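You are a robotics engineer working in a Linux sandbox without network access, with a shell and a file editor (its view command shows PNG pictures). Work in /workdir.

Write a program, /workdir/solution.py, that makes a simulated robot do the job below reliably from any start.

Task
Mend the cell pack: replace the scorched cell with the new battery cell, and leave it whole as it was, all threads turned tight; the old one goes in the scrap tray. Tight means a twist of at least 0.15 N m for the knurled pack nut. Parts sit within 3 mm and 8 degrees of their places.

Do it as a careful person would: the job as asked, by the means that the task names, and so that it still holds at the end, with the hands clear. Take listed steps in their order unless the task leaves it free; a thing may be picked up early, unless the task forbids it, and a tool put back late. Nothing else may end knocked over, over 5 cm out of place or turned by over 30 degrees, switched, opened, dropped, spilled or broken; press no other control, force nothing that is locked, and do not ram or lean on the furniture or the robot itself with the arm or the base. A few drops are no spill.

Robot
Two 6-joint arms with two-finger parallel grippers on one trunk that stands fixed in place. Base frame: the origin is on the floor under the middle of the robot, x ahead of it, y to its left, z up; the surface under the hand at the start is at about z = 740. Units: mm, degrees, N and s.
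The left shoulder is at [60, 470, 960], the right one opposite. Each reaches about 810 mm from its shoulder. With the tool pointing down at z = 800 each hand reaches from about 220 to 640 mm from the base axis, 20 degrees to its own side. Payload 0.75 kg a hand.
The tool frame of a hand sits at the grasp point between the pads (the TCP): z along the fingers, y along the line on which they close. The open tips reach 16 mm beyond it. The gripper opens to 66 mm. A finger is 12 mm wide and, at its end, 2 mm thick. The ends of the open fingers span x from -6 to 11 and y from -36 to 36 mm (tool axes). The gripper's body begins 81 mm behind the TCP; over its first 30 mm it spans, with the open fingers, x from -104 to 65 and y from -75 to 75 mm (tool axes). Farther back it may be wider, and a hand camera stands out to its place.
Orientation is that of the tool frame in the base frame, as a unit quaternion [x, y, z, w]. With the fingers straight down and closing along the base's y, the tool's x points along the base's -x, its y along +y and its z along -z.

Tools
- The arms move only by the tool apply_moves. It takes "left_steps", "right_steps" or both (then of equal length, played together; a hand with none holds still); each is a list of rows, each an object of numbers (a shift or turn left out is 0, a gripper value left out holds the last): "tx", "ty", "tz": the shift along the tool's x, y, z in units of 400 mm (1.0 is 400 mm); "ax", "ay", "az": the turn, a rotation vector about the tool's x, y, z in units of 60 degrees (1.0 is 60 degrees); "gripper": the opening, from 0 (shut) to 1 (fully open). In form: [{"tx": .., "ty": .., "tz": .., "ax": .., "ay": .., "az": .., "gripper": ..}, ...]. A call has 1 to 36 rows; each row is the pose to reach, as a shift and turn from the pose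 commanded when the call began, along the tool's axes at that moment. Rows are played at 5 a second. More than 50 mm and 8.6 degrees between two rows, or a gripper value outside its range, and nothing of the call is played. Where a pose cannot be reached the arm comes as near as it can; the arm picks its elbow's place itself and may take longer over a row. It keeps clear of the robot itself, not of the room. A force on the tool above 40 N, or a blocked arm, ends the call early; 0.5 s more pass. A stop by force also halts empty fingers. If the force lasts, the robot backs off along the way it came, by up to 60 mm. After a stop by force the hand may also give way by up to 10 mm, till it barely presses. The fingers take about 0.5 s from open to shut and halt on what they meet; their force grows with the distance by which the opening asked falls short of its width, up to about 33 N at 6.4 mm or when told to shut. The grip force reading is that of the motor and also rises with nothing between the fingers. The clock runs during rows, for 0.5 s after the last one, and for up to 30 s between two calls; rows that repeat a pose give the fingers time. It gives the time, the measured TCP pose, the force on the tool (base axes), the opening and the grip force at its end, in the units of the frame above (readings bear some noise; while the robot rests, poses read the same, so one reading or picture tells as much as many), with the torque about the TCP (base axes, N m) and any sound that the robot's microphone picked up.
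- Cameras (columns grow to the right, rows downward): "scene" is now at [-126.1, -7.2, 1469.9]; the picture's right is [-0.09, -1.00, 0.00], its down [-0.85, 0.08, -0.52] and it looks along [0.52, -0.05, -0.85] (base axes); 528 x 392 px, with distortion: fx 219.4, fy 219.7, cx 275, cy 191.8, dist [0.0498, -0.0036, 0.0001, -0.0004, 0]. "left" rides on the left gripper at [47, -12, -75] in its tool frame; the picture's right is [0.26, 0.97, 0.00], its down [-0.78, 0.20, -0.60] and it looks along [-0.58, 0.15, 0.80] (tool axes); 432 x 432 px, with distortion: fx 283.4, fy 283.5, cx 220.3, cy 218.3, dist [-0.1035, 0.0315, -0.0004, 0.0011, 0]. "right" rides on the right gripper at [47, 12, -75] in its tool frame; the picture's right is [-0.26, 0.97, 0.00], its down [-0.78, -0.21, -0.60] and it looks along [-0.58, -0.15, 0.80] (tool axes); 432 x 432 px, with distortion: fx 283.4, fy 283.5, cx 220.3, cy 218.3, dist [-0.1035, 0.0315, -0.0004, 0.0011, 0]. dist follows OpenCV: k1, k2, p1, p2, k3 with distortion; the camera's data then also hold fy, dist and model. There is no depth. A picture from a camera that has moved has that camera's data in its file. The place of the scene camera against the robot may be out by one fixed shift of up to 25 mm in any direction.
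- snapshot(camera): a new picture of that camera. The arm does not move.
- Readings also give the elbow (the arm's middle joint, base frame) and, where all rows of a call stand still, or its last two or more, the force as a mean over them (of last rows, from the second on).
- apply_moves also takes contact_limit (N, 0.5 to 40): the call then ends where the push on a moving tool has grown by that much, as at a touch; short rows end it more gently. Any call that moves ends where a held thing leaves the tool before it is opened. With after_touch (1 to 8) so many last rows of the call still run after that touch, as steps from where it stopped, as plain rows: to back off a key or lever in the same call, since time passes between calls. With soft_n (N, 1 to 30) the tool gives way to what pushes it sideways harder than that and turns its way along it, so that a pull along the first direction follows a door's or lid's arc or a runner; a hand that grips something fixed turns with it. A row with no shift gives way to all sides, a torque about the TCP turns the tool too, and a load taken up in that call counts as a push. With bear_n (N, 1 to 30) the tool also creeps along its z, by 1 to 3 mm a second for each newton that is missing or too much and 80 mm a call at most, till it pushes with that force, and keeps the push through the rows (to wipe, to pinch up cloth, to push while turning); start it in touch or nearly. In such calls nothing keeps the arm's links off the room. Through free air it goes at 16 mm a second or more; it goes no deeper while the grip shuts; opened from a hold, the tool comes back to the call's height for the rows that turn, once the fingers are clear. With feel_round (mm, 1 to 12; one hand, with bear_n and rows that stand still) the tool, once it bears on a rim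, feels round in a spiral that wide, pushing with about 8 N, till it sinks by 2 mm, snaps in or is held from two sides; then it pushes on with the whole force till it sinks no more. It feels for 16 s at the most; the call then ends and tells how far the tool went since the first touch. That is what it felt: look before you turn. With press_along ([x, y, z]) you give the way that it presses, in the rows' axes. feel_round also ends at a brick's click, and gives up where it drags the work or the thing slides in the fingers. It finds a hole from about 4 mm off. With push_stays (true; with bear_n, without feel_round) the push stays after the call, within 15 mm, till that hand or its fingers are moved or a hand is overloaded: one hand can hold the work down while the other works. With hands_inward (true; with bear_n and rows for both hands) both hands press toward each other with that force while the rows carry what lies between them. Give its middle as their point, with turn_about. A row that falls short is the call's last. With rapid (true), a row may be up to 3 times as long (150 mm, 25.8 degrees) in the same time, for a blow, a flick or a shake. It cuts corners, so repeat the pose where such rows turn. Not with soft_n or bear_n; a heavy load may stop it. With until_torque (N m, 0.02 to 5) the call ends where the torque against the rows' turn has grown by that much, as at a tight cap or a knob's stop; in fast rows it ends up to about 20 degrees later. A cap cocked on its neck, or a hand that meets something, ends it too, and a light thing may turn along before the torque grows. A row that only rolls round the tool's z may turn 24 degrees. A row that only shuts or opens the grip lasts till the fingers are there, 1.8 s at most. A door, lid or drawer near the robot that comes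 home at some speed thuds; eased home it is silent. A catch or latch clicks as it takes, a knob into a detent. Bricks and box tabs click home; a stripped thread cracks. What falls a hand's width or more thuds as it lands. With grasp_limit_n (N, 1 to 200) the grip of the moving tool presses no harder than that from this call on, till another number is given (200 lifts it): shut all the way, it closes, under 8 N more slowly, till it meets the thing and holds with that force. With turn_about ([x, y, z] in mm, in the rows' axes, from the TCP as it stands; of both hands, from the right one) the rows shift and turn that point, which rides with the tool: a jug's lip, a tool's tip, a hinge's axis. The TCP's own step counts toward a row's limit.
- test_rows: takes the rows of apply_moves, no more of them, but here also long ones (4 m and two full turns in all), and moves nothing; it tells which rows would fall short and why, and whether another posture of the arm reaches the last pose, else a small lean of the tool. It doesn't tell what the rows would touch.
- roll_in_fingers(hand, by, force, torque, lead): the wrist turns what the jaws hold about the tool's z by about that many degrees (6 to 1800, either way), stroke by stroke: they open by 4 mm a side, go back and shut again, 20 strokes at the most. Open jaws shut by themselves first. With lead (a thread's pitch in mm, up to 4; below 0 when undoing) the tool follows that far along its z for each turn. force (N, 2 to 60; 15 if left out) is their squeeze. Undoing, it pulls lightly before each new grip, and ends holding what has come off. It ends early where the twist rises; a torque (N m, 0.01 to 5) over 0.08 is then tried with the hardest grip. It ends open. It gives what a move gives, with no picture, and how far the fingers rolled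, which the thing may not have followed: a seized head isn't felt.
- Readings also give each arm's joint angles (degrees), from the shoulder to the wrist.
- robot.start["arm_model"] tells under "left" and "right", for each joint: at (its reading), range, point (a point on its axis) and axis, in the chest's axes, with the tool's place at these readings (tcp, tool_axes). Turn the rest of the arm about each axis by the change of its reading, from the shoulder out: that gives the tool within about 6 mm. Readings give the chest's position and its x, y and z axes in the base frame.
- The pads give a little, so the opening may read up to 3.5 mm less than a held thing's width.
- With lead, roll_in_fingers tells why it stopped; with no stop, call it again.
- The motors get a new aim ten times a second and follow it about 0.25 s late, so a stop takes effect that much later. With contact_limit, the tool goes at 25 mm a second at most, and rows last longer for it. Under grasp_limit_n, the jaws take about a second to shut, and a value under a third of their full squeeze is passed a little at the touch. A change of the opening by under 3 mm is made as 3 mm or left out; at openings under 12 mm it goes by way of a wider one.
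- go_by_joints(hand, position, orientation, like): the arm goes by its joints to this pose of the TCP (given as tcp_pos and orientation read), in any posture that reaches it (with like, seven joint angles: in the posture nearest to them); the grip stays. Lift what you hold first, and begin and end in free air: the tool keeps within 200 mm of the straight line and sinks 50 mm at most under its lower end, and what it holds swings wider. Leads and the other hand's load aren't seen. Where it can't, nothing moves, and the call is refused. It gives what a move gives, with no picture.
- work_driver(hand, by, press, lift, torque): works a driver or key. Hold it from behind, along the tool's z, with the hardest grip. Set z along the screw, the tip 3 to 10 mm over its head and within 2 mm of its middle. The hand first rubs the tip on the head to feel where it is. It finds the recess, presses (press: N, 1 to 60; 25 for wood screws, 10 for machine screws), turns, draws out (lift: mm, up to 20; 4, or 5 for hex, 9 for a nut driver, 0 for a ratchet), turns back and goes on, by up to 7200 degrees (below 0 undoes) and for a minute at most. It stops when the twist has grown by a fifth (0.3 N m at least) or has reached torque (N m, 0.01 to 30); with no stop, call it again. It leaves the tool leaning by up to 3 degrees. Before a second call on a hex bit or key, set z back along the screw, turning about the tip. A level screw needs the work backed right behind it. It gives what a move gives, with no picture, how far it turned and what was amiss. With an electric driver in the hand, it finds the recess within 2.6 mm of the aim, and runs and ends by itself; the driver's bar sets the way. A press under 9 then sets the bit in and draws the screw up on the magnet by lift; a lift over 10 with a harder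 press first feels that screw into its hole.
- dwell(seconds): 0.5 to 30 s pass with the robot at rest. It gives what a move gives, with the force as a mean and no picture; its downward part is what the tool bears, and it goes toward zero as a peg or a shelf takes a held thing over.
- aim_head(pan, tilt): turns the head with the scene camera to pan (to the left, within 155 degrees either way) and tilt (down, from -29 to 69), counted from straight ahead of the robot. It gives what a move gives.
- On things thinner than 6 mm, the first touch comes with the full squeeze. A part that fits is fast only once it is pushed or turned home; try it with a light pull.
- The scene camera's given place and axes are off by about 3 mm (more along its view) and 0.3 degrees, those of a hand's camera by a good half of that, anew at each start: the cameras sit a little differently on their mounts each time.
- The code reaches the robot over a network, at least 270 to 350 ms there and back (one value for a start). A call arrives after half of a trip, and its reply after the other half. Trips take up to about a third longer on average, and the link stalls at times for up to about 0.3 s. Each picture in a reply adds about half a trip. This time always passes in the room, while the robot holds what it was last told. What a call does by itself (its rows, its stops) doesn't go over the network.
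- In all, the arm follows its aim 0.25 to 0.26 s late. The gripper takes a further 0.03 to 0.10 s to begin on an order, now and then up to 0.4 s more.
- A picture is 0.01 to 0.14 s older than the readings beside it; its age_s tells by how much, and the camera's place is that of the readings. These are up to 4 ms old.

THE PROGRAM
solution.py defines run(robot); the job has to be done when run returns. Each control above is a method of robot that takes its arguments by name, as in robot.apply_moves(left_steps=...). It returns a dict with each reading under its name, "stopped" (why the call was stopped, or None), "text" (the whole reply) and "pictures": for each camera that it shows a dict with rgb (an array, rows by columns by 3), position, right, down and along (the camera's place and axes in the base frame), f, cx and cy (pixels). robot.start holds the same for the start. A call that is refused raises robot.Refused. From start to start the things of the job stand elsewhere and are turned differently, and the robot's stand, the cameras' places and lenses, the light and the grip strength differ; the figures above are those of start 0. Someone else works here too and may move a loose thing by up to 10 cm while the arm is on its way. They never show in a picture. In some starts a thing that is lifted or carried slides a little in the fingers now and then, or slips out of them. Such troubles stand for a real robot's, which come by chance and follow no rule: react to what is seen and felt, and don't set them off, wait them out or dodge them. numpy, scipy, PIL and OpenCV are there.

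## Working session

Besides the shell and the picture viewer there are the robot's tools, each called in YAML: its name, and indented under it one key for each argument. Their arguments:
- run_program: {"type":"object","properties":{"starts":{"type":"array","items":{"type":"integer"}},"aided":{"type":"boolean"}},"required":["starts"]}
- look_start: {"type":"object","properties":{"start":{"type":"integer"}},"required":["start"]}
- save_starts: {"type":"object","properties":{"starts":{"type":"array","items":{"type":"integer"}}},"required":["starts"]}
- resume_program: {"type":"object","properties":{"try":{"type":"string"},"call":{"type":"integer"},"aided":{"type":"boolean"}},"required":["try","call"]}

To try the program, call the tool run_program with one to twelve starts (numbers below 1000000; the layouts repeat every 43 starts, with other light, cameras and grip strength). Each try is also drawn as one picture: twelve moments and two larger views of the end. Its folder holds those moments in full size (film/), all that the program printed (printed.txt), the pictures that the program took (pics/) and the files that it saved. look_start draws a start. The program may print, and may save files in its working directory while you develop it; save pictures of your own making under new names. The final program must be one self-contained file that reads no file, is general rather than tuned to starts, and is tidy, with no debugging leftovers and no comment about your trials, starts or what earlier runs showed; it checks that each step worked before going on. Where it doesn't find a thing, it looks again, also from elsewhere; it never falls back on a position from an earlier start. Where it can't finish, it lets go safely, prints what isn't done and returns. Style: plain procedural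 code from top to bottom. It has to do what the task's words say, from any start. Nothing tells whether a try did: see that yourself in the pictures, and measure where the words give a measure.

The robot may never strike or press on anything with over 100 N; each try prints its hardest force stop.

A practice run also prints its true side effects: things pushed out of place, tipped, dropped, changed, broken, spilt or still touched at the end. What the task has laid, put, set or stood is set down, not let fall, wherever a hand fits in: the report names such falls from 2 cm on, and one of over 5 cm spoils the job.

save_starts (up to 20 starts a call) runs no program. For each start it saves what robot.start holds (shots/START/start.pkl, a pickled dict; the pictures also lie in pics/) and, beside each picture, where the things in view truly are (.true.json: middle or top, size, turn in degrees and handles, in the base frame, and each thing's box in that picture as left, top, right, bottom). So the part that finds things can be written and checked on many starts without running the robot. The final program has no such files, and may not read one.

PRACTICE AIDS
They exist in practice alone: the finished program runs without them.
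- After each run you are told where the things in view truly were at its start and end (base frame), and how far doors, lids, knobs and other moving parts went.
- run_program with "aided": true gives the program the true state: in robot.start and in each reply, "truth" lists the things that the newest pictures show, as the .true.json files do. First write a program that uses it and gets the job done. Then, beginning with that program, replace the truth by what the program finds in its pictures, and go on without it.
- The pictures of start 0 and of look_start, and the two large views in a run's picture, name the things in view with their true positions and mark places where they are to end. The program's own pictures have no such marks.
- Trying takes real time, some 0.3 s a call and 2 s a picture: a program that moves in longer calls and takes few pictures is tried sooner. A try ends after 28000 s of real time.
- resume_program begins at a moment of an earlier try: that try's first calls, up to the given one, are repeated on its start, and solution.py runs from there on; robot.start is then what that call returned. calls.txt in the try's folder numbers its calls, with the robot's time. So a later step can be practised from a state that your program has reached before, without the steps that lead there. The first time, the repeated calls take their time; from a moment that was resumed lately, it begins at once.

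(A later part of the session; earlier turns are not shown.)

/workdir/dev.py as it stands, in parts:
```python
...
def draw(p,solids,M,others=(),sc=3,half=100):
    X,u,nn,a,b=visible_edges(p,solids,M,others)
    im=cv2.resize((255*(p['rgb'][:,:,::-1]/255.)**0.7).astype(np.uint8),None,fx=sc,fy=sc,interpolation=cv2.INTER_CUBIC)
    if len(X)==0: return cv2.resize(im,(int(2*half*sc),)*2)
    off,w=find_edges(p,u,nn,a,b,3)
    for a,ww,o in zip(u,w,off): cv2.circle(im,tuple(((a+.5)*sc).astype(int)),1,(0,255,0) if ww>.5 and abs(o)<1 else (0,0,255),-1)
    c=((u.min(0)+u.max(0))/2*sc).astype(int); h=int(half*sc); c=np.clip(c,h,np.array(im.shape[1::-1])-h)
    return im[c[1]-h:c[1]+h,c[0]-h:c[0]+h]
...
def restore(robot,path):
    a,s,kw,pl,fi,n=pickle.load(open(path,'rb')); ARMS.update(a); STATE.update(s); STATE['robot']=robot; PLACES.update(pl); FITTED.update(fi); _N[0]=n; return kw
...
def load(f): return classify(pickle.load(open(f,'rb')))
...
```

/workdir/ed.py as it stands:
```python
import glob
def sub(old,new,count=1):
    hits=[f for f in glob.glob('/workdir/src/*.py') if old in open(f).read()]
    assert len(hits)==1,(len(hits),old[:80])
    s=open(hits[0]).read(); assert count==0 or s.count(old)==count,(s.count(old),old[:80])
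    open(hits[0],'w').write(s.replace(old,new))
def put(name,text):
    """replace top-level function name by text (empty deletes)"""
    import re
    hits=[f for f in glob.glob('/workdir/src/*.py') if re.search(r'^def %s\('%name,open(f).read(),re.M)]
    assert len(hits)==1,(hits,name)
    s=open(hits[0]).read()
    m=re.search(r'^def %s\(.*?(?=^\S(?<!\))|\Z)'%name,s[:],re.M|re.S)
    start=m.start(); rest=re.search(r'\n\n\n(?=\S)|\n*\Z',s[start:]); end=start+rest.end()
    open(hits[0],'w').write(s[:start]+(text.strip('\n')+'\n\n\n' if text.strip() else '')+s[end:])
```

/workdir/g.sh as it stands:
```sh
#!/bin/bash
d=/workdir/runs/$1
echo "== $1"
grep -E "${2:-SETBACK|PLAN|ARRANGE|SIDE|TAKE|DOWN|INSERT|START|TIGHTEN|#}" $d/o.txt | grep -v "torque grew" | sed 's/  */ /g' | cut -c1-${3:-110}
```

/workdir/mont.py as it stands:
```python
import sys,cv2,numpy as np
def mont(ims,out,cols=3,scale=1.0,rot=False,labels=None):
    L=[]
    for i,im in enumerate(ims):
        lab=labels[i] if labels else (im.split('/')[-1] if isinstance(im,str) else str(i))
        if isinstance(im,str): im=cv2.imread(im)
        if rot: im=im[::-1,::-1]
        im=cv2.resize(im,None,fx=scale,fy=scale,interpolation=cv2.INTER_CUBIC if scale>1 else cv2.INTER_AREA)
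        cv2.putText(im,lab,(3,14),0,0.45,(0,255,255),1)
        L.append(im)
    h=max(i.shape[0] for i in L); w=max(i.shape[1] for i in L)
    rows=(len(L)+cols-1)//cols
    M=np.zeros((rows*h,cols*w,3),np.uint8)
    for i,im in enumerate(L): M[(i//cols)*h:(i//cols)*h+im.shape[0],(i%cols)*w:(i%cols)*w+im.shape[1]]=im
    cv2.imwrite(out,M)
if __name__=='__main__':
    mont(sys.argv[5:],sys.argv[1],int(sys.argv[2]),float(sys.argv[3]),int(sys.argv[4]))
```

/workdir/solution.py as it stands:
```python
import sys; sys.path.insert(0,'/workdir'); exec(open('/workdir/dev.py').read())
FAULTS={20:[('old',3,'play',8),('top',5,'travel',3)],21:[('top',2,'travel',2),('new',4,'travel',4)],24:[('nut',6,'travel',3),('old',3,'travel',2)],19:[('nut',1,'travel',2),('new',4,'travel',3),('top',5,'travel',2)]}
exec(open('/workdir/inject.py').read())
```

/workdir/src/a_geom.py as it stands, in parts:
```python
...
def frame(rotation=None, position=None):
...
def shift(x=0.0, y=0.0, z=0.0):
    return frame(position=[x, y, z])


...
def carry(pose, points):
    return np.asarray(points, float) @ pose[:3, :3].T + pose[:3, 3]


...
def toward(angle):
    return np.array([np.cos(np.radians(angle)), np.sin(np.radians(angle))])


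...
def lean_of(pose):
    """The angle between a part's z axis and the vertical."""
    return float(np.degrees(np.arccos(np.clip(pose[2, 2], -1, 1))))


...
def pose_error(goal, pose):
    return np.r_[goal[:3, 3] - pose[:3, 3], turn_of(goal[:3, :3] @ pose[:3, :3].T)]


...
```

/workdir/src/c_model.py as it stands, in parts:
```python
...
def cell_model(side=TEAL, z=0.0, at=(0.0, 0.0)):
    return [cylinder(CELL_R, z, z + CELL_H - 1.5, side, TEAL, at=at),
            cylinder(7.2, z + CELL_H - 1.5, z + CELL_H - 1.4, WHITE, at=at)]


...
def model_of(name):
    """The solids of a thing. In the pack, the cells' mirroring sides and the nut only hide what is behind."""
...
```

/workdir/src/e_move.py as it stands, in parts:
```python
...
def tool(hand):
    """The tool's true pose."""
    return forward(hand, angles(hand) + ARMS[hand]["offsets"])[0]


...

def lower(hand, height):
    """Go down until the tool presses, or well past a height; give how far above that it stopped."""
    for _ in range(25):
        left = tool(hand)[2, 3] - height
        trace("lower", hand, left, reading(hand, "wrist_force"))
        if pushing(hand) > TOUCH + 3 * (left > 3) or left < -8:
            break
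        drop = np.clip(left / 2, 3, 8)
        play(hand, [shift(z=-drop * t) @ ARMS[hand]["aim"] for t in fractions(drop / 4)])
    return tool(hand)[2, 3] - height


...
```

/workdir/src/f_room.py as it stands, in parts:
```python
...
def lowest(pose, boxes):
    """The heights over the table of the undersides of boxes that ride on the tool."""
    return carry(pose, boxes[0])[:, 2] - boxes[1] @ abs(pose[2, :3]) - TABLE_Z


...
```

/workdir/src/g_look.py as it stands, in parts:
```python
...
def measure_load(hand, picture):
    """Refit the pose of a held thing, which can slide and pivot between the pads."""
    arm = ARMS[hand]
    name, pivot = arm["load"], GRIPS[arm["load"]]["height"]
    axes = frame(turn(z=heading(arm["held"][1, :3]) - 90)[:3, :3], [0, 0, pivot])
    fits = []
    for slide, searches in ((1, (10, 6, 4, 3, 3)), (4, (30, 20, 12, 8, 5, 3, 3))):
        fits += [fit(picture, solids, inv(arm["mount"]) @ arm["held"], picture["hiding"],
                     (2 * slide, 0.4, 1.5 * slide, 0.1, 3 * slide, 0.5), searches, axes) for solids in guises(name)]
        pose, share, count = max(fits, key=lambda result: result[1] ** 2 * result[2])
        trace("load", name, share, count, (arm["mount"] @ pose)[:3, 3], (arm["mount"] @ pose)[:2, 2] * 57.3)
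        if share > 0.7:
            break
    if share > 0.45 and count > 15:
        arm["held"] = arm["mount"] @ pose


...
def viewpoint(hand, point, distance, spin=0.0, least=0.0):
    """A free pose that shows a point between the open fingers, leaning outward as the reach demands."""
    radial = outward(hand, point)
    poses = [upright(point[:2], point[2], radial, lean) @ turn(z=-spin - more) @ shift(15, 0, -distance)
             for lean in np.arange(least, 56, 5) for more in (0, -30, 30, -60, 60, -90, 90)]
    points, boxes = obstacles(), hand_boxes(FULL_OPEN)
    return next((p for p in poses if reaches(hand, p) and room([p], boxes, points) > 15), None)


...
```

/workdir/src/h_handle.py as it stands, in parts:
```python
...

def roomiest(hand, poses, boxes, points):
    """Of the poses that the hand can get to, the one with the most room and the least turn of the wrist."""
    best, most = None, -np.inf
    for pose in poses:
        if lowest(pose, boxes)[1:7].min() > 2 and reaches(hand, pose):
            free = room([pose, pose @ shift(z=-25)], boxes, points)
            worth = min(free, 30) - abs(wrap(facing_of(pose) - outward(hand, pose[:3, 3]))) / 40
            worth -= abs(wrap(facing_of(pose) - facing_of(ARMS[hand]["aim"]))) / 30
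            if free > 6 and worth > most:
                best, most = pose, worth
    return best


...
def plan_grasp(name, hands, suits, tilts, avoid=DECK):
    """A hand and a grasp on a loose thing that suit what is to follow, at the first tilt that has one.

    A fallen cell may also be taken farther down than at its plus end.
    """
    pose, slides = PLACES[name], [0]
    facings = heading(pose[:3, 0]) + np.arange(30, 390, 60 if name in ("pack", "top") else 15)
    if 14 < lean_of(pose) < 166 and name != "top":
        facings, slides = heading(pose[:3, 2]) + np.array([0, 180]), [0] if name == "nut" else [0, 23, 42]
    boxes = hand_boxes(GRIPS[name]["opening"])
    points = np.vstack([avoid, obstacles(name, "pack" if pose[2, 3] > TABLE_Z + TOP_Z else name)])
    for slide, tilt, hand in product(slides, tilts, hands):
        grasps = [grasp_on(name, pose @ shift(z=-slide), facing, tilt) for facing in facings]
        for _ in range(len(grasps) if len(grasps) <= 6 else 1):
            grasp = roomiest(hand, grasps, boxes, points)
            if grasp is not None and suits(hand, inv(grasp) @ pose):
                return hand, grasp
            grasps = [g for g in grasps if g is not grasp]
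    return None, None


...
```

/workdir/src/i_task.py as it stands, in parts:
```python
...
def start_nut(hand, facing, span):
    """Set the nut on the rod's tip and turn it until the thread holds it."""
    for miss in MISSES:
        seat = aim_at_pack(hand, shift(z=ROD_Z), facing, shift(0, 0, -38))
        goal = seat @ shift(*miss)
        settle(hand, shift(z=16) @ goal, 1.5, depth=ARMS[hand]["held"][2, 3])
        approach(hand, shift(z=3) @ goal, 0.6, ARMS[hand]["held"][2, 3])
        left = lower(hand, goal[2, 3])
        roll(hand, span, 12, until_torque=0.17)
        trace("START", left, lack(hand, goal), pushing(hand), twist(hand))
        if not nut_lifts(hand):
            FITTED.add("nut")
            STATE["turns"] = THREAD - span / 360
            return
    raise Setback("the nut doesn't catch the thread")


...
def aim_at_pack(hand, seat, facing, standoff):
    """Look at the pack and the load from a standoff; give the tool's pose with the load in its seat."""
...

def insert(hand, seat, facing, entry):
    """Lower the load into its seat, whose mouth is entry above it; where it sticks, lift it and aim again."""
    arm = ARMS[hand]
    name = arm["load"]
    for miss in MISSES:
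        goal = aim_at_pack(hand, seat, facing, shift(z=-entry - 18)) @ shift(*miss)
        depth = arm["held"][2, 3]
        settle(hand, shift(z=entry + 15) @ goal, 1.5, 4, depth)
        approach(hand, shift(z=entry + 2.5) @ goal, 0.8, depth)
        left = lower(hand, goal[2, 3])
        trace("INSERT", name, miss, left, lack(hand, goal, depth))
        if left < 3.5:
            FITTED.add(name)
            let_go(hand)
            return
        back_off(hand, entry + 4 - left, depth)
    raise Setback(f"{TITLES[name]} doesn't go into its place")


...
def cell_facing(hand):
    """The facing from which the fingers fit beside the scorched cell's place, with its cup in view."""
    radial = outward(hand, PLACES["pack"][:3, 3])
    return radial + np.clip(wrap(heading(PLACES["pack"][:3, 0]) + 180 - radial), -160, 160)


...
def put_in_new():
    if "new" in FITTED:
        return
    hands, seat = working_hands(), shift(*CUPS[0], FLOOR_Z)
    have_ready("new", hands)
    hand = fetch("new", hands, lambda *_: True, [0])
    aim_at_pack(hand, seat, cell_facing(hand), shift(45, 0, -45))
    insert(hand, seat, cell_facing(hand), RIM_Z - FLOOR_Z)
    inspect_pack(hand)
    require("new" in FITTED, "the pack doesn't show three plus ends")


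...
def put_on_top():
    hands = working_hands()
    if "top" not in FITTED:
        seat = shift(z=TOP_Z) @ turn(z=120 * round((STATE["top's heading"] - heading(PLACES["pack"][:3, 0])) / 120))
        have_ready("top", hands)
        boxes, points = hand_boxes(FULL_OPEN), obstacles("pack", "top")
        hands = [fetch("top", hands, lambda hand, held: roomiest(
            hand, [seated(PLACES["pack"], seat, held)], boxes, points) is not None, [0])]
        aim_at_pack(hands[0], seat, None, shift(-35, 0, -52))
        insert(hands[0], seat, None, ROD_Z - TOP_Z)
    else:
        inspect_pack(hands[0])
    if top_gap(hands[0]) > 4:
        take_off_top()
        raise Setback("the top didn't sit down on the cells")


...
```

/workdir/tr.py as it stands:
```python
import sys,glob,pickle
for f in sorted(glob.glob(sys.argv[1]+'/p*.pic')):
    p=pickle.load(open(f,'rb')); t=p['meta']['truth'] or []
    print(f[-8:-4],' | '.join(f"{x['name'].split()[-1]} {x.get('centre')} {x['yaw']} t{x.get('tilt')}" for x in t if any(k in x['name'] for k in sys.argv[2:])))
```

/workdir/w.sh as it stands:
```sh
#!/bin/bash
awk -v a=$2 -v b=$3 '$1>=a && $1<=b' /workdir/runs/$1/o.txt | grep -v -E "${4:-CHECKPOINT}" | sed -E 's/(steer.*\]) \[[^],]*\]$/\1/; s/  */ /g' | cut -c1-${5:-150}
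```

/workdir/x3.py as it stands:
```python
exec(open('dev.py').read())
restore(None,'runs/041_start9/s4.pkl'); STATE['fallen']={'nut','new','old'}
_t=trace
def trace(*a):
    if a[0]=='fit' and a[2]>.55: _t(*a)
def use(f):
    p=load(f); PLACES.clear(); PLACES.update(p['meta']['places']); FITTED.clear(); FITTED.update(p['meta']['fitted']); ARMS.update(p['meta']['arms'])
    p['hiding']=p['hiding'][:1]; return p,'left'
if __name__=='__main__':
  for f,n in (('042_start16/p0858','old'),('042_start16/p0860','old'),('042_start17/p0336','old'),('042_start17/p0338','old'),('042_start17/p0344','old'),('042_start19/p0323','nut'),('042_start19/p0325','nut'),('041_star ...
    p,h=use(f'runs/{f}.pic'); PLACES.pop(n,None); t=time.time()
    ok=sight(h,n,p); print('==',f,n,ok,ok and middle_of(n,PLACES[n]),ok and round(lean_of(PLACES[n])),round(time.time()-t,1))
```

run_program:
  starts: [19,20,21,24]
  aided: true

```text
start 19: the program ran to its end; ended at 1336 s after 898 calls; force stops 0; side effects: none; picture: runs/043_start19/film.png
truly, at the start (base frame, mm): cell pack base middle [403.0, 63.0, 787.0], turned -79.0 degrees; battery cell middle [413.0, 51.0, 780.0], turned -79.0 degrees; battery cell middle [408.0, 77.0, 780.0], turned -79.0 degrees; battery cell middle [309.0, -46.0, 772.0], turned 106.0 degrees; cell pack top middle [403.0, 63.0, 817.0], turned -79.0 degrees; knurled pack nut middle [403.0, 63.0, 834.0], turned -79.0 degrees; scorched cell middle [388.0, 60.0, 780.0], turned -79.0 degrees; scrap top [431.0, -119.0, 744.0], turned 63.0 degrees; scrap tray middle [431.0, -119.0, 757.0], turned 63.0 degrees; leaflet middle [715.0, -141.0, 873.0], turned -95.0 degrees
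truly, at the end (base frame, mm): cell pack base middle [410.0, 61.0, 787.0], turned -66.0 degrees; battery cell middle [422.0, 52.0, 780.0], turned -67.0 degrees; battery cell middle [411.0, 76.0, 780.0], turned -70.0 degrees; battery cell middle [396.0, 54.0, 780.0], turned 62.0 degrees; cell pack top middle [410.0, 61.0, 817.0], turned 55.0 degrees; knurled pack nut middle [410.0, 61.0, 834.0], turned 45.0 degrees; scorched cell middle [430.0, -115.0, 776.0], turned -66.0 degrees; scrap top [431.0, -119.0, 744.0], turned 63.0 degrees; scrap tray middle [431.0, -119.0, 757.0], turned 63.0 degrees
the nut slipped out of the fingers
the new cell slipped out of the fingers
the pack's top slipped out of the fingers
the nut bears a twist of 0.30 N m
the pack is mended

start 20: the program ran to its end; ended at 1240 s after 822 calls; force stops 0; side effects: none; picture: runs/043_start20/film.png
truly, at the start (base frame, mm): cell pack base middle [305.0, 47.0, 787.0], turned -123.0 degrees; battery cell middle [305.0, 32.0, 780.0], turned -123.0 degrees; battery cell middle [437.0, 153.0, 772.0], turned 99.0 degrees; cell pack top middle [305.0, 47.0, 817.0], turned -123.0 degrees; knurled pack nut middle [305.0, 47.0, 834.0], turned -123.0 degrees; scorched cell middle [292.0, 56.0, 780.0], turned -123.0 degrees; scrap top [340.0, -233.0, 744.0], turned -120.0 degrees; scrap tray middle [340.0, -233.0, 757.0], turned -120.0 degrees; leaflet middle [670.0, 78.0, 873.0], turned -103.0 degrees
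truly, at the end (base frame, mm): cell pack base middle [312.0, 50.0, 787.0], turned -122.0 degrees; battery cell middle [311.0, 35.0, 780.0], turned -125.0 degrees; battery cell middle [325.0, 58.0, 780.0], turned -122.0 degrees; battery cell middle [299.0, 59.0, 780.0], turned 121.0 degrees; cell pack top middle [311.0, 50.0, 817.0], turned -2.0 degrees; knurled pack nut middle [312.0, 50.0, 834.0], turned -4.0 degrees; scorched cell middle [340.0, -231.0, 776.0], turned -146.0 degrees; scrap top [340.0, -233.0, 744.0], turned -120.0 degrees; scrap tray middle [340.0, -233.0, 757.0], turned -120.0 degrees
the scorched cell slipped out of the fingers
the pack's top slipped out of the fingers
the nut bears a twist of 0.32 N m
the pack is mended

start 21: the program ran to its end; ended at 1219 s after 792 calls; force stops 0; side effects: none; picture: runs/043_start21/film.png
truly, at the start (base frame, mm): cell pack base middle [324.0, -82.0, 787.0], turned -48.0 degrees; battery cell middle [321.0, -67.0, 780.0], turned -48.0 degrees; battery cell middle [407.0, -109.0, 772.0], turned -131.0 degrees; cell pack top middle [324.0, -82.0, 817.0], turned -48.0 degrees; knurled pack nut middle [324.0, -82.0, 834.0], turned -48.0 degrees; scorched cell middle [313.0, -92.0, 780.0], turned -48.0 degrees; scrap top [293.0, -248.0, 744.0], turned -110.0 degrees; scrap tray middle [293.0, -248.0, 757.0], turned -110.0 degrees; leaflet middle [644.0, 13.0, 873.0], turned -74.0 degrees
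truly, at the end (base frame, mm): cell pack base middle [324.0, -90.0, 787.0], turned -46.0 degrees; battery cell middle [339.0, -94.0, 780.0], turned -48.0 degrees; battery cell middle [321.0, -75.0, 780.0], turned -47.0 degrees; battery cell middle [313.0, -101.0, 780.0], turned 2.0 degrees; cell pack top middle [324.0, -90.0, 817.0], turned -165.0 degrees; knurled pack nut middle [324.0, -90.0, 834.0], turned 133.0 degrees; scorched cell middle [295.0, -246.0, 776.0], turned -39.0 degrees; scrap top [293.0, -248.0, 744.0], turned -110.0 degrees; scrap tray middle [293.0, -248.0, 757.0], turned -110.0 degrees
the pack's top slipped out of the fingers
the new cell slipped out of the fingers
the nut bears a twist of 0.30 N m
the pack is mended

start 24: the program ran to its end; ended at 971 s after 673 calls; force stops 0; side effects: bp burnt was dropped, not set down; scorched cell was let fall 5 cm into its place; picture: runs/043_start24/film.png
truly, at the start (base frame, mm): cell pack base middle [360.0, -54.0, 787.0], turned -107.0 degrees; battery cell middle [364.0, -69.0, 780.0], turned -107.0 degrees; battery cell middle [372.0, -44.0, 780.0], turned -107.0 degrees; battery cell middle [468.0, 52.0, 772.0], turned 146.0 degrees; cell pack top middle [360.0, -54.0, 817.0], turned -107.0 degrees; knurled pack nut middle [360.0, -54.0, 834.0], turned -107.0 degrees; scorched cell middle [346.0, -50.0, 780.0], turned -107.0 degrees; scrap top [411.0, -233.0, 744.0], turned -106.0 degrees; scrap tray middle [411.0, -233.0, 757.0], turned -106.0 degrees
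truly, at the end (base frame, mm): cell pack base middle [358.0, -60.0, 787.0], turned -103.0 degrees; battery cell middle [363.0, -75.0, 780.0], turned -104.0 degrees; battery cell middle [369.0, -49.0, 780.0], turned -103.0 degrees; battery cell middle [343.0, -56.0, 780.0], turned 44.0 degrees; cell pack top middle [359.0, -60.0, 817.0], turned -104.0 degrees; knurled pack nut middle [332.0, -92.0, 747.0], turned -5.0 degrees; scorched cell middle [300.0, -29.0, 749.0], turned -125.0 degrees; scrap top [411.0, -233.0, 744.0], turned -106.0 degrees; scrap tray middle [411.0, -233.0, 757.0], turned -106.0 degrees
the scorched cell slipped out of the fingers
the new cell has pivoted in the fingers
the nut slipped out of the fingers
no hand can get at the nut
no hand can get at the nut
no hand can get at the nut
no hand can get at the nut
no hand can get at the nut
no hand can get at the nut
not done: screw the nut tight; put the scorched cell in the scrap tray; put the pack back; bring the hands clear
```

```bash
cd /workdir; for s in 19 20 21 24; do ./g.sh 043_start$s "INJECT|SETBACK|FALLEN|GAP" 80 | head -14; done; ./g.sh 043_start24 "load new|TAKE.*new"; grep -B12 "has pivoted" runs/043_start24/o.txt | cut -c1-120 | grep -v steer;  python3 tr.py runs/043_start24 nut | tail -1;  python3 tr.py runs/043_start19 base | awk '{print $1,$6}' | uniq -f1 | head -30 | tr '\n' ';'
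```

```text
== 043_start19
365.6 INJECT ('nut', 1, 'travel', 2) 20
372.5 SETBACK the nut slipped out of the fingers
411.4 FALLEN nut 0.0 [461.34 100.83 740. ]
535.4 INJECT ('new', 4, 'travel', 3) 7
539.5 SETBACK the new cell slipped out of the fingers
563.1 FALLEN new 90.0 [322.14 7.23 749.14]
626.0 FALLEN new 0.0 [ 359.77 -241.52 740. ]
805.5 INJECT ('top', 5, 'travel', 2) 8
810.1 SETBACK the pack's top slipped out of the fingers
833.9 FALLEN top 0.0 [406.61 147.57 740.08]
891.9 GAP 0.52 0.27
== 043_start20
485.0 INJECT ('old', 3, 'play', 8)
488.8 SETBACK the scorched cell slipped out of the fingers
639.9 INJECT ('top', 5, 'travel', 3) 11
645.2 SETBACK the pack's top slipped out of the fingers
674.1 FALLEN top 0.0 [277.09 167.76 739.82]
773.2 GAP 0.19 0.12
== 043_start21
444.8 INJECT ('top', 2, 'travel', 2) 10
450.1 SETBACK the pack's top slipped out of the fingers
484.2 FALLEN top 0.0 [374.08 -57. 739. ]
574.3 INJECT ('new', 4, 'travel', 4) 9
579.1 SETBACK the new cell slipped out of the fingers
598.8 FALLEN new 90.0 [ 354.76 -134.59 749.1 ]
659.8 FALLEN new 0.0 [ 497.6 -140.92 740.01]
852.8 GAP 0.27 0.45
== 043_start24
441.1 INJECT ('old', 3, 'travel', 2) 4
444.7 SETBACK the scorched cell slipped out of the fingers
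594.6 SETBACK the new cell has pivoted in the fingers
774.6 GAP 0.38 0.46
817.2 INJECT ('nut', 6, 'travel', 3) 5
820.9 SETBACK the nut slipped out of the fingers
857.7 FALLEN nut 0.0 [332.82 -92.25 740. ]
857.7 SETBACK no hand can get at the nut
877.8 SETBACK no hand can get at the nut
897.3 SETBACK no hand can get at the nut
916.8 SETBACK no hand can get at the nut
936.3 SETBACK no hand can get at the nut
956.0 SETBACK no hand can get at the nut
== 043_start24
485.9 TAKE left new 16.6 [3.25 0.05 8.98]
497.4 load new 0.82 112 [ 4.88 0.51 64.35] [-1.83 0.29]
540.0 TAKE right new 16.6 [ 1.41 -0.23 6.61]
547.8 load new 0.71 95 [-0.01 -0.01 63.37] [ 0.03 -0.62]
550.1 load new 0.6 74 [-2.8 -0.24 63.68] [ 2.31 -0.59]
550.1 load new 0.6 74 [-2.8 -0.24 63.68] [ 2.31 -0.59]
568.5 load new 0.54 68 [ 4.36 -0.53 63.76] [-5.6 -0.43]
568.5 load new 0.54 68 [ 4.36 -0.53 63.76] [-5.6 -0.43]
594.6 load new 0.42 51 [ 6.59 -1.1 64.98] [-9.2 -0.35]
594.6 load new 0.53 62 [ 5.74 -1.95 69.89] [-10.72 -0.36]
604.3 load new 0.64 75 [ 6.04 -1.5 68.91] [-10.44 -0.39]
604.3 load new 0.64 75 [ 6.04 -1.5 68.91] [-10.44 -0.39]
650.8 TAKE right new 16.6 [ 2.42 -0.16 6.25]
658.4 load new 0.69 94 [ 0.81 0.22 62.05] [ 0.03 -0.8 ]
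658.4 load new 0.73 99 [ 0.79 0.19 62.55] [-0.16 -0.81]
660.7 load new 0.58 74 [-1.41 -0.07 62.95] [ 1.62 -0.81]
660.7 load new 0.58 74 [-1.41 -0.07 62.95] [ 1.62 -0.81]
681.9 load new 0.51 66 [ 5.57 -0.22 62.84] [-6.26 -0.67]
681.9 load new 0.51 66 [ 5.57 -0.22 62.84] [-6.26 -0.67]
585.6 lower right 14.72 [-2.9, -2.9, 5.7]
586.8 lower right 14.41 [-2.1, -3.9, 14.7]
586.8 INSERT new (0, 0) 14.41 [ 5.54 -3.51 14.02  1.17  0.45 -0.18]
594.6 load new 0.42 51 [ 6.59 -1.1  64.98] [-9.2  -0.35]
594.6 load new 0.53 62 [ 5.74 -1.95 69.89] [-10.72  -0.36]
594.6 pic 404
594.6 fit pack 0.64 70 [359.41 -56.69 740.3 ] 0.01 True False
594.6 fit pack 0.57 58 [359.65 -56.81 740.32] 0.01 True False
594.6 SETBACK the new cell has pivoted in the fingers
0664 nut [332.0, -92.0, 747.0] -5.0 t0
0003 -79.0;0049 -68.0;0139 -67.0;0168 -66.0;0328 -67.0;0485 -66.0;0707 -68.0;0727 -69.0;0742 -70.0;0760 -69.0;0770 -70.0;0792 -68.0;0802 -67.0;0812 -66.0;0821 -67.0;0846 -66.0;
```

```bash
cd /workdir; ./w.sh 043_start24 540 569 "CHECK" 110; cat > x5.py <<'EOF'
exec(open('dev.py').read())
out=[]
for f in sys.argv[2:]:
    p=load(f'runs/{sys.argv[1]}/p{int(f):04d}.pic'); m=p['meta']; FITTED.clear(); FITTED.update(m['fitted'])
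    a=[a for a in m['arms'].values() if a['load']][0]
    out.append(np.vstack([draw(p,model_of(a['load']),inv(a['mount'])@a['held'],p['hiding'][:1],3,65)[::-1,::-1],draw(p,model_of('pack'),inv(p['pose'])@m['places']['pack'],p['hiding'],3,65)[::-1,::-1]]))
cv2.imwrite('pics/a.png',np.hstack(out))
EOF
python3 x5.py 043_start24 $(awk '$1>540 && $1<595 && $2=="pic"{print $3}' runs/043_start24/o.txt)
```

```text
540.0 TAKE right new 16.6 [ 1.41 -0.23 6.61]
542.9 steer right [-3.22 1.97 3.47 -0.38 -0.71 0.15] [1.0, 1.2, -4.4]
544.3 steer right [-0.35 1.35 9.27 -0.3 -0.11 0.05] [0.5, -0.4, -4.8]
547.8 load new 0.71 95 [-0.01 -0.01 63.37] [ 0.03 -0.62]
547.8 pic 365
547.8 fit pack 0.72 51 [360.29 -58.72 740.33] 0.0 True False
550.1 load new 0.6 74 [-2.8 -0.24 63.68] [ 2.31 -0.59]
550.1 load new 0.6 74 [-2.8 -0.24 63.68] [ 2.31 -0.59]
550.1 pic 367
550.1 fit pack 0.84 69 [360.05 -57.85 740.33] 0.0 True False
550.1 fit pack 0.64 65 [360.41 -57.75 740.31] 0.0 True False
551.9 shove right [ 0.77 1.08 -0.51 -0.38 0.28 0.1 ] [-5.6, -7.5, 0.2]
553.2 steer right [ 0.08 0.5 8.11 -0.53 0.07 0.09] [-2.6, -1.9, 1.3]
554.4 steer right [ 0.93 -2.3 7.86 0.09 0.33 -0.03] [0.7, 0.8, 2.4]
555.5 steer right [-1.75 -1.42 3.14 -0.13 -0.33 -0.05] [-0.4, 0.9, 2.8]
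556.6 steer right [-0.07 -0.56 0.24 -0.32 -0.06 0.05] [-0.4, 0.2, 1.9]
556.6 lower right 20.73 [-0.4, 0.2, 1.9]
558.1 lower right 15.82 [0.0, -0.1, 6.6]
559.4 lower right 14.61 [-0.9, -3.2, 15.2]
559.4 INSERT new (0, 0) 14.61 [ 4.47 -2.32 14.81 0.32 0.33 -0.45]
562.3 steer right [-0.63 1.84 -0.05 -0.47 -0.05 0.12] [0.1, 0.8, -0.2]
563.6 steer right [-2.21 2.43 3.63 -0.97 -0.33 0.27] [0.5, 0.7, -0.4]
564.9 steer right [-2.9 3.17 4.31 -1.11 -0.43 0.27] [2.2, 2.8, -2.7]
566.1 steer right [-0.86 2.02 5.31 -0.91 0.11 0.16] [1.7, 3.4, -4.1]
567.4 steer right [ 0.75 -0.67 10.54 -0.5 0.51 0.42] [0.5, 1.0, -5.4]
568.5 load new 0.54 68 [ 4.36 -0.53 63.76] [-5.6 -0.43]
568.5 load new 0.54 68 [ 4.36 -0.53 63.76] [-5.6 -0.43]
568.5 pic 382
568.5 fit pack 0.9 73 [360.04 -57.28 740.31] 0.01 True False
568.5 fit pack 0.59 60 [360.34 -57.17 740.31] 0.01 True False
```

View /workdir/pics/a.png

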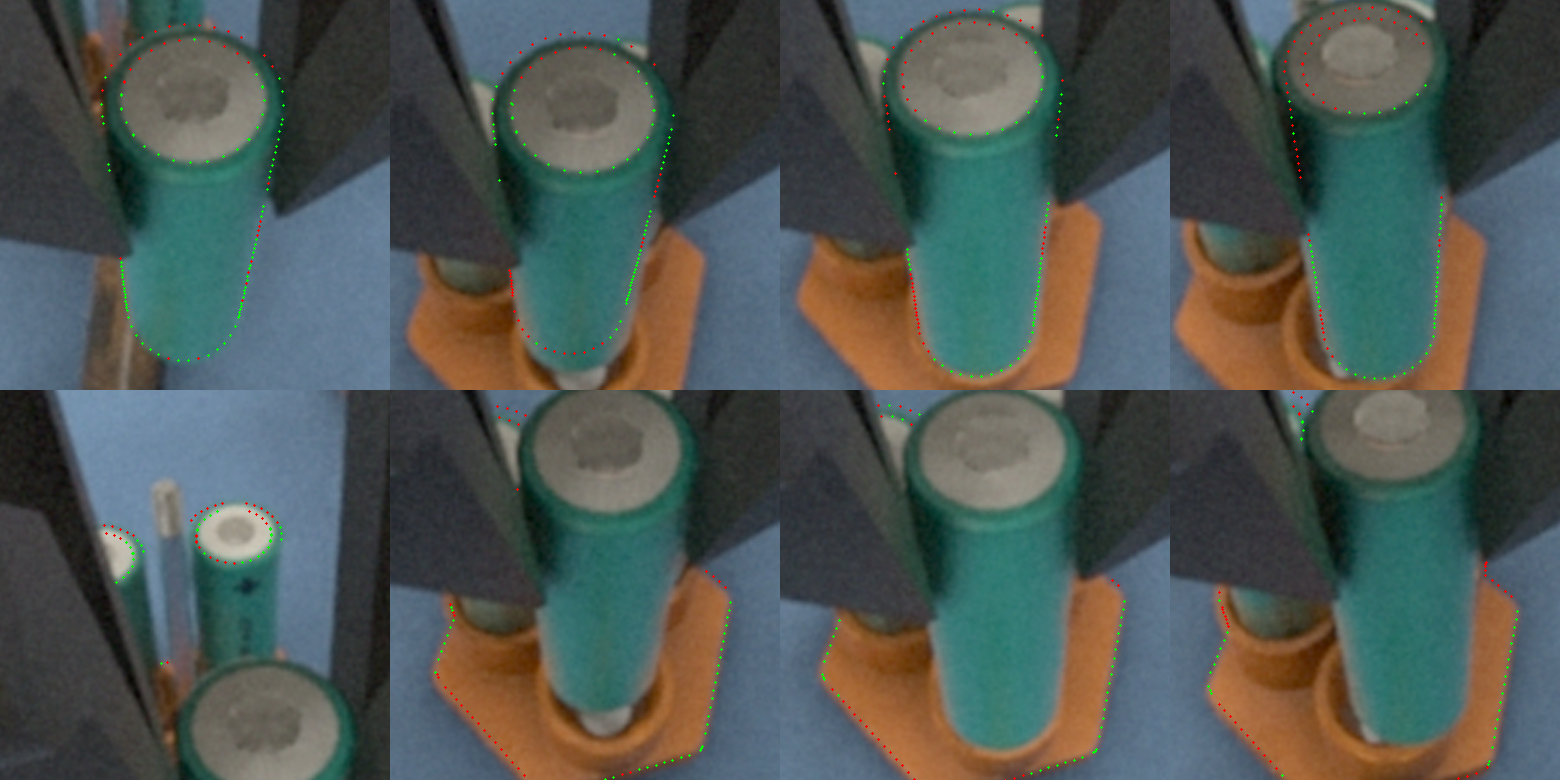

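```bash
cd /workdir; cat > e1.py <<'EOF'
from ed import *
sub('z + CELL_H - 1.4, WHITE, at=at)','z + CELL_H - 1.4, GREY, at=at)')
sub('''    """Refit the pose of a held thing, which can slide and pivot between the pads."""
    arm = ARMS[hand]
    name, pivot = arm["load"], GRIPS[arm["load"]]["height"]
''','''    """Refit the pose of a held thing, which can slide and pivot between the pads.

    Right over the pack a cell mirrors its cup, and its foot can't be made out.
    """
    arm = ARMS[hand]
    name, pivot = arm["load"], GRIPS[arm["load"]]["height"]
    if name == "new" and "pack" in PLACES and norm(pose_error(tool(hand) @ arm["held"], PLACES["pack"])[:2]) < 32:
        return
''')
sub('''def insert(hand, seat, facing, entry):
    """Lower the load into its seat, whose mouth is entry above it; where it sticks, lift it and aim again."""
    arm = ARMS[hand]
    name = arm["load"]
    for miss in MISSES:
''','''def insert(hand, seat, facing, standoff, entry):
    """Lower the load into its seat, whose mouth is entry above it; where it sticks, lift it and aim again."""
    arm = ARMS[hand]
    name = arm["load"]
    for miss in MISSES:
        aim_at_pack(hand, seat, facing, standoff)
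''')
sub('''        left = lower(hand, goal[2, 3])
        trace("INSERT"''','''        left = lower(hand, goal[2, 3], 3.5)
        trace("INSERT"''')
sub('''    aim_at_pack(hand, seat, cell_facing(hand), shift(45, 0, -45))
    insert(hand, seat, cell_facing(hand), RIM_Z''','''    insert(hand, seat, cell_facing(hand), shift(45, 0, -45), RIM_Z''')
sub('''        aim_at_pack(hands[0], seat, None, shift(-35, 0, -52))
        insert(hands[0], seat, None, ROD_Z''','''        insert(hands[0], seat, None, shift(-35, 0, -52), ROD_Z''')
sub('def lower(hand, height):','def lower(hand, height, stride=8.0):')
sub('drop = np.clip(left / 2, 3, 8)','drop = np.clip(left / 2, 3, stride)')
put('hand_boxes','''
def hand_boxes(opening, load=None, held=None, gap=0.0):
    """Middles and half sizes of boxes round the fingertips, the rest of a gripper and its load, in the tool's frame."""
    half = opening / 2
    fingers = [(-6, 11, half + 9, -5, TIP), (-18, 18, half + 22, -30, -5)]
    body = [(-28, 25, half + 27, -75, -30), (-22, 16, 75, -96, -75), (-115, -40, 22, -137, -95),
            (15, 66, 34, -95, -72), (-42, 42, 42, -240, -96)]
    boxes = [[[x0, side * gap / 2, z0], [x1, side * y, z1]] for x0, x1, y, z0, z1 in fingers for side in (-1, 1)]
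    boxes += [[[x0, -y, z0], [x1, y, z1]] for x0, x1, y, z0, z1 in body]
    if load:
        points = carry(held, OUTLINES[load])
        boxes.append([points.min(0), points.max(0)])
    low, high = np.swapaxes(boxes, 0, 1)
    return (high + low) / 2, abs(high - low) / 2
''')
sub('def roomiest(hand, poses, boxes, points):','def roomiest(hand, poses, boxes, points, least=6.0):')
sub('lowest(pose, boxes)[1:7]','lowest(pose, boxes)[2:9]')
sub('if free > 6 and worth > most:','if free > least and worth > most:')
sub('''    boxes = hand_boxes(GRIPS[name]["opening"])
    points = np.vstack([avoid''','''    boxes = hand_boxes(GRIPS[name]["opening"], gap=GRIPS[name]["width"])
    points = np.vstack([avoid''')
sub('for slide, tilt, hand in product(slides, tilts, hands):','for least, slide, tilt, hand in product([6, 0][:len(tilts)], slides, tilts, hands):')
sub('''            grasp = roomiest(hand, grasps, boxes, points)
''','''            grasp = roomiest(hand, grasps, boxes, points, least)
''')
EOF
python3 e1.py; cat > x6.py <<'EOF'
__name__='x'
exec(open('x3.py').read())
restore(None,'runs/043_start24/s6.pkl')
p,h=use('runs/043_start24/p0664.pic'); print(sorted(PLACES))
P=PLACES['pack']
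for r in (41,46,52,60):
    res=[]
    for a in range(0,360,45):
        PLACES['nut']=shift(*P[:2,3]+r*toward(a),740); t=time.time()
        h,g=plan_grasp('nut',HANDS,lambda *_:True,(0,15,30,45))
        res.append(h and (h[0],int(180-lean_of(g)+.5)))
    print(r,res,round(time.time()-t,1))
EOF
python3 x6.py
```

```text
['leaflet', 'nut', 'old', 'pack', 'tray']
41 [('r', 30), ('l', 30), ('l', 30), None, None, ('r', 30), ('r', 30), ('r', 30)] 0.1
46 [('r', 30), ('l', 30), ('l', 30), ('l', 45), None, ('r', 15), ('r', 15), ('r', 30)] 0.0
52 [('r', 15), ('l', 15), ('l', 15), None, None, ('r', 15), ('r', 15), ('r', 15)] 0.0
60 [('r', 15), ('l', 15), ('l', 15), ('l', 30), ('r', 30), ('r', 15), ('r', 15), ('r', 15)] 0.0
```

```bash
cd /workdir; echo "import sys; sys.path.insert(0,'/workdir'); exec(open('/workdir/dev.py').read())" > solution.py; rm -rf src_v3; cp -r src src_v3; df -h . | tail -1; du -sh runs
```

```text
/dev/vda        252G  4.8G   77G   6% /
3.4G	runs
```

run_program:
  starts: [26,27,29,30,32,33,34,35]
  aided: true

```text
start 26: the program ran to its end; ended at 1021 s after 651 calls; force stops 0; side effects: none; picture: runs/044_start26/film.png
truly, at the start (base frame, mm): cell pack base middle [334.0, 55.0, 787.0], turned -107.0 degrees; battery cell middle [337.0, 40.0, 780.0], turned -107.0 degrees; battery cell middle [345.0, 66.0, 780.0], turned -107.0 degrees; battery cell middle [462.0, 167.0, 772.0], turned -128.0 degrees; cell pack top middle [334.0, 55.0, 817.0], turned -107.0 degrees; knurled pack nut middle [334.0, 55.0, 834.0], turned -107.0 degrees; scorched cell middle [319.0, 60.0, 780.0], turned -107.0 degrees; scrap top [530.0, -99.0, 744.0], turned -23.0 degrees; scrap tray middle [530.0, -99.0, 757.0], turned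 -23.0 degrees
truly, at the end (base frame, mm): cell pack base middle [337.0, 61.0, 787.0], turned -108.0 degrees; battery cell middle [349.0, 71.0, 780.0], turned -108.0 degrees; battery cell middle [322.0, 65.0, 780.0], turned -117.0 degrees; cell pack top middle [337.0, 61.0, 817.0], turned -106.0 degrees; knurled pack nut middle [337.0, 61.0, 834.0], turned 56.0 degrees; scorched cell middle [530.0, -91.0, 776.0], turned 170.0 degrees; scrap top [531.0, -99.0, 744.0], turned -23.0 degrees
the nut bears a twist of 0.33 N m
the pack is mended

start 27: the program ran to its end; ended at 951 s after 646 calls; force stops 0; side effects: none; picture: runs/044_start27/film.png
truly, at the start (base frame, mm): cell pack base middle [424.0, -43.0, 787.0], turned -62.0 degrees; battery cell middle [437.0, -51.0, 780.0], turned -62.0 degrees; battery cell middle [425.0, -28.0, 780.0], turned -62.0 degrees; battery cell middle [371.0, 182.0, 772.0], turned -175.0 degrees; cell pack top middle [424.0, -43.0, 817.0], turned -62.0 degrees; knurled pack nut middle [424.0, -43.0, 834.0], turned -62.0 degrees; scorched cell middle [411.0, -50.0, 780.0], turned -62.0 degrees; scrap top [525.0, -259.0, 744.0], turned -87.0 degrees; scrap tray middle [525.0, -259.0, 757.0], turned -87.0 degrees; leaflet middle [757.0, -13.0, 873.0], turned -74.0 degrees
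truly, at the end (base frame, mm): cell pack base middle [429.0, -48.0, 787.0], turned -60.0 degrees; battery cell middle [429.0, -33.0, 780.0], turned -59.0 degrees; battery cell middle [416.0, -56.0, 780.0], turned 170.0 degrees; cell pack top middle [429.0, -48.0, 817.0], turned -60.0 degrees; knurled pack nut middle [429.0, -48.0, 834.0], turned 81.0 degrees; scorched cell middle [517.0, -259.0, 776.0], turned -56.0 degrees; scrap top [525.0, -259.0, 744.0], turned -87.0 degrees; scrap tray middle [525.0, -259.0, 757.0], turned -87.0 degrees
the nut bears a twist of 0.29 N m
the pack is mended

start 29: the program ran to its end; ended at 1162 s after 792 calls; force stops 0; side effects: none; picture: runs/044_start29/film.png
truly, at the start (base frame, mm): cell pack base middle [242.0, 70.0, 787.0], turned -41.0 degrees; battery cell middle [331.0, 43.0, 772.0], turned 96.0 degrees; cell pack top middle [242.0, 70.0, 817.0], turned -41.0 degrees; knurled pack nut middle [242.0, 70.0, 834.0], turned -41.0 degrees; scorched cell middle [232.0, 58.0, 780.0], turned -41.0 degrees; scrap top [351.0, -107.0, 744.0], turned -178.0 degrees; scrap tray middle [351.0, -107.0, 757.0], turned -178.0 degrees; leaflet middle [603.0, -110.0, 873.0], turned -96.0 degrees
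truly, at the end (base frame, mm): cell pack base middle [246.0, 71.0, 787.0], turned -41.0 degrees; battery cell middle [241.0, 85.0, 780.0], turned -49.0 degrees; battery cell middle [236.0, 59.0, 780.0], turned 172.0 degrees; cell pack top middle [246.0, 71.0, 817.0], turned -40.0 degrees; knurled pack nut middle [246.0, 71.0, 834.0], turned 120.0 degrees; scorched cell middle [336.0, -108.0, 776.0], turned -48.0 degrees; scrap top [351.0, -107.0, 744.0], turned -178.0 degrees; scrap tray middle [351.0, -107.0, 757.0], turned -178.0 degrees
the pack has been turned
the nut bears a twist of 0.28 N m
the pack is mended

start 30: the program ran to its end; ended at 1113 s after 733 calls; force stops 0; side effects: none; picture: runs/044_start30/film.png
truly, at the start (base frame, mm): cell pack base middle [410.0, 112.0, 787.0], turned -65.0 degrees; battery cell middle [422.0, 103.0, 780.0], turned -65.0 degrees; battery cell middle [411.0, 128.0, 780.0], turned -65.0 degrees; battery cell middle [363.0, 36.0, 772.0], turned 150.0 degrees; cell pack top middle [410.0, 112.0, 817.0], turned -65.0 degrees; knurled pack nut middle [410.0, 112.0, 834.0], turned -65.0 degrees; scorched cell middle [396.0, 106.0, 780.0], turned -65.0 degrees; scrap top [355.0, -261.0, 744.0], turned -89.0 degrees; scrap tray middle [355.0, -261.0, 757.0], turned -89.0 degrees; leaflet middle [704.0, -75.0, 873.0], turned -101.0 degrees
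truly, at the end (base frame, mm): cell pack base middle [409.0, 120.0, 787.0], turned -67.0 degrees; battery cell middle [421.0, 111.0, 781.0], turned -67.0 degrees; battery cell middle [410.0, 135.0, 780.0], turned -66.0 degrees; battery cell middle [395.0, 113.0, 780.0], turned 148.0 degrees; cell pack top middle [409.0, 120.0, 817.0], turned -64.0 degrees; knurled pack nut middle [409.0, 120.0, 834.0], turned 80.0 degrees; scorched cell middle [282.0, 239.0, 772.0], turned -68.0 degrees; scrap top [355.0, -261.0, 744.0], turned -89.0 degrees; scrap tray middle [355.0, -261.0, 757.0], turned -89.0 degrees
the nut bears a twist of 0.30 N m
no hand can get at the scorched cell
no hand can get at the scorched cell
no hand can get at the scorched cell
no hand can get at the scorched cell
no hand can get at the scorched cell
no hand can get at the scorched cell
no hand can get at the scorched cell
not done: put the scorched cell in the scrap tray; put the pack back; bring the hands clear

start 32: the program ran to its end; ended at 838 s after 579 calls; force stops 0; side effects: none; picture: runs/044_start32/film.png
truly, at the start (base frame, mm): cell pack base middle [354.0, -13.0, 787.0], turned -90.0 degrees; battery cell middle [361.0, -27.0, 780.0], turned -90.0 degrees; battery cell middle [361.0, 0.0, 780.0], turned -90.0 degrees; battery cell middle [363.0, -235.0, 772.0], turned 74.0 degrees; cell pack top middle [354.0, -13.0, 817.0], turned -90.0 degrees; knurled pack nut middle [354.0, -13.0, 834.0], turned -90.0 degrees; scorched cell middle [338.0, -13.0, 780.0], turned -90.0 degrees; scrap top [495.0, -317.0, 744.0], turned -65.0 degrees; scrap tray middle [495.0, -317.0, 757.0], turned -65.0 degrees; leaflet middle [708.0, 28.0, 873.0], turned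 -87.0 degrees
truly, at the end (base frame, mm): cell pack base middle [357.0, -18.0, 787.0], turned -92.0 degrees; battery cell middle [365.0, -4.0, 780.0], turned -92.0 degrees; battery cell middle [341.0, -18.0, 780.0], turned 58.0 degrees; cell pack top middle [357.0, -18.0, 817.0], turned -91.0 degrees; knurled pack nut middle [357.0, -18.0, 834.0], turned 45.0 degrees; scorched cell middle [498.0, -309.0, 776.0], turned -76.0 degrees; scrap top [495.0, -317.0, 744.0], turned -65.0 degrees; scrap tray middle [495.0, -317.0, 757.0], turned -65.0 degrees
the nut bears a twist of 0.34 N m
the pack is mended

start 33: the program ran to its end; ended at 1062 s after 706 calls; force stops 0; side effects: none; picture: runs/044_start33/film.png
truly, at the start (base frame, mm): cell pack base middle [359.0, 23.0, 787.0], turned -80.0 degrees; battery cell middle [369.0, 11.0, 780.0], turned -80.0 degrees; battery cell middle [365.0, 37.0, 780.0], turned -80.0 degrees; battery cell middle [415.0, 95.0, 772.0], turned -129.0 degrees; cell pack top middle [359.0, 23.0, 817.0], turned -80.0 degrees; knurled pack nut middle [359.0, 23.0, 834.0], turned -80.0 degrees; scorched cell middle [344.0, 20.0, 780.0], turned -80.0 degrees; scrap top [512.0, -34.0, 744.0], turned -31.0 degrees; leaflet middle [500.0, 260.0, 873.0], turned -44.0 degrees; scrap tray middle [512.0, -34.0, 757.0], turned -31.0 degrees
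truly, at the end (base frame, mm): cell pack base middle [357.0, 32.0, 787.0], turned -80.0 degrees; battery cell middle [367.0, 20.0, 780.0], turned -80.0 degrees; battery cell middle [362.0, 47.0, 780.0], turned -82.0 degrees; battery cell middle [342.0, 29.0, 780.0], turned -165.0 degrees; cell pack top middle [357.0, 32.0, 817.0], turned -79.0 degrees; knurled pack nut middle [357.0, 32.0, 834.0], turned 30.0 degrees; scorched cell middle [471.0, -60.0, 776.0], turned -68.0 degrees; scrap top [511.0, -36.0, 744.0], turned -30.0 degrees; leaflet middle [500.0, 260.0, 873.0], turned -44.0 degrees
the nut bears a twist of 0.32 N m
the pack is mended

start 34: the program ran to its end; ended at 1084 s after 714 calls; force stops 0; side effects: none; picture: runs/044_start34/film.png
truly, at the start (base frame, mm): cell pack base middle [383.0, 14.0, 787.0], turned -98.0 degrees; battery cell middle [392.0, 26.0, 780.0], turned -98.0 degrees; battery cell middle [451.0, -29.0, 772.0], turned 21.0 degrees; cell pack top middle [382.0, 14.0, 817.0], turned -98.0 degrees; knurled pack nut middle [383.0, 14.0, 834.0], turned -98.0 degrees; scorched cell middle [367.0, 16.0, 780.0], turned -98.0 degrees; scrap top [428.0, -191.0, 744.0], turned 155.0 degrees; scrap tray middle [428.0, -191.0, 757.0], turned 155.0 degrees; leaflet middle [679.0, -117.0, 873.0], turned -82.0 degrees
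truly, at the end (base frame, mm): cell pack base middle [391.0, 14.0, 787.0], turned -109.0 degrees; battery cell middle [394.0, -1.0, 780.0], turned -111.0 degrees; battery cell middle [403.0, 24.0, 780.0], turned -109.0 degrees; battery cell middle [376.0, 19.0, 780.0], turned 62.0 degrees; cell pack top middle [391.0, 14.0, 817.0], turned -107.0 degrees; knurled pack nut middle [391.0, 14.0, 834.0], turned 33.0 degrees; scorched cell middle [429.0, -190.0, 776.0], turned -98.0 degrees; scrap top [428.0, -191.0, 744.0], turned 155.0 degrees; scrap tray middle [428.0, -191.0, 757.0], turned 155.0 degrees
the nut bears a twist of 0.34 N m
the pack is mended

start 35: the program ran to its end; ended at 749 s after 486 calls; force stops 0; side effects: none; picture: runs/044_start35/film.png
truly, at the start (base frame, mm): cell pack base middle [337.0, 99.0, 787.0], turned -112.0 degrees; battery cell middle [339.0, 83.0, 780.0], turned -112.0 degrees; battery cell middle [349.0, 108.0, 780.0], turned -112.0 degrees; battery cell middle [349.0, 195.0, 772.0], turned 17.0 degrees; cell pack top middle [337.0, 99.0, 817.0], turned -112.0 degrees; knurled pack nut middle [337.0, 99.0, 834.0], turned -112.0 degrees; scorched cell middle [322.0, 104.0, 780.0], turned -112.0 degrees; scrap top [502.0, -117.0, 744.0], turned -43.0 degrees; leaflet middle [503.0, 332.0, 873.0], turned -48.0 degrees; scrap tray middle [502.0, -117.0, 757.0], turned -43.0 degrees
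truly, at the end (base frame, mm): cell pack base middle [337.0, 99.0, 787.0], turned -109.0 degrees; battery cell middle [323.0, 104.0, 780.0], turned 85.0 degrees; cell pack top middle [337.0, 99.0, 817.0], turned -109.0 degrees; knurled pack nut middle [291.0, 185.0, 747.0], turned -161.0 degrees; scorched cell middle [304.0, 269.0, 772.0], turned -129.0 degrees; scrap top [502.0, -117.0, 744.0], turned -43.0 degrees; leaflet middle [503.0, 332.0, 873.0], turned -48.0 degrees; scrap tray middle [502.0, -117.0, 757.0], turned -43.0 degrees
the pack is not where it was
the pack is not where it was
the pack is not where it was
the pack is not where it was
the pack is not where it was
the pack is not where it was
the pack is not where it was
not done: screw the nut tight; put the scorched cell in the scrap tray; put the pack back; bring the hands clear
```

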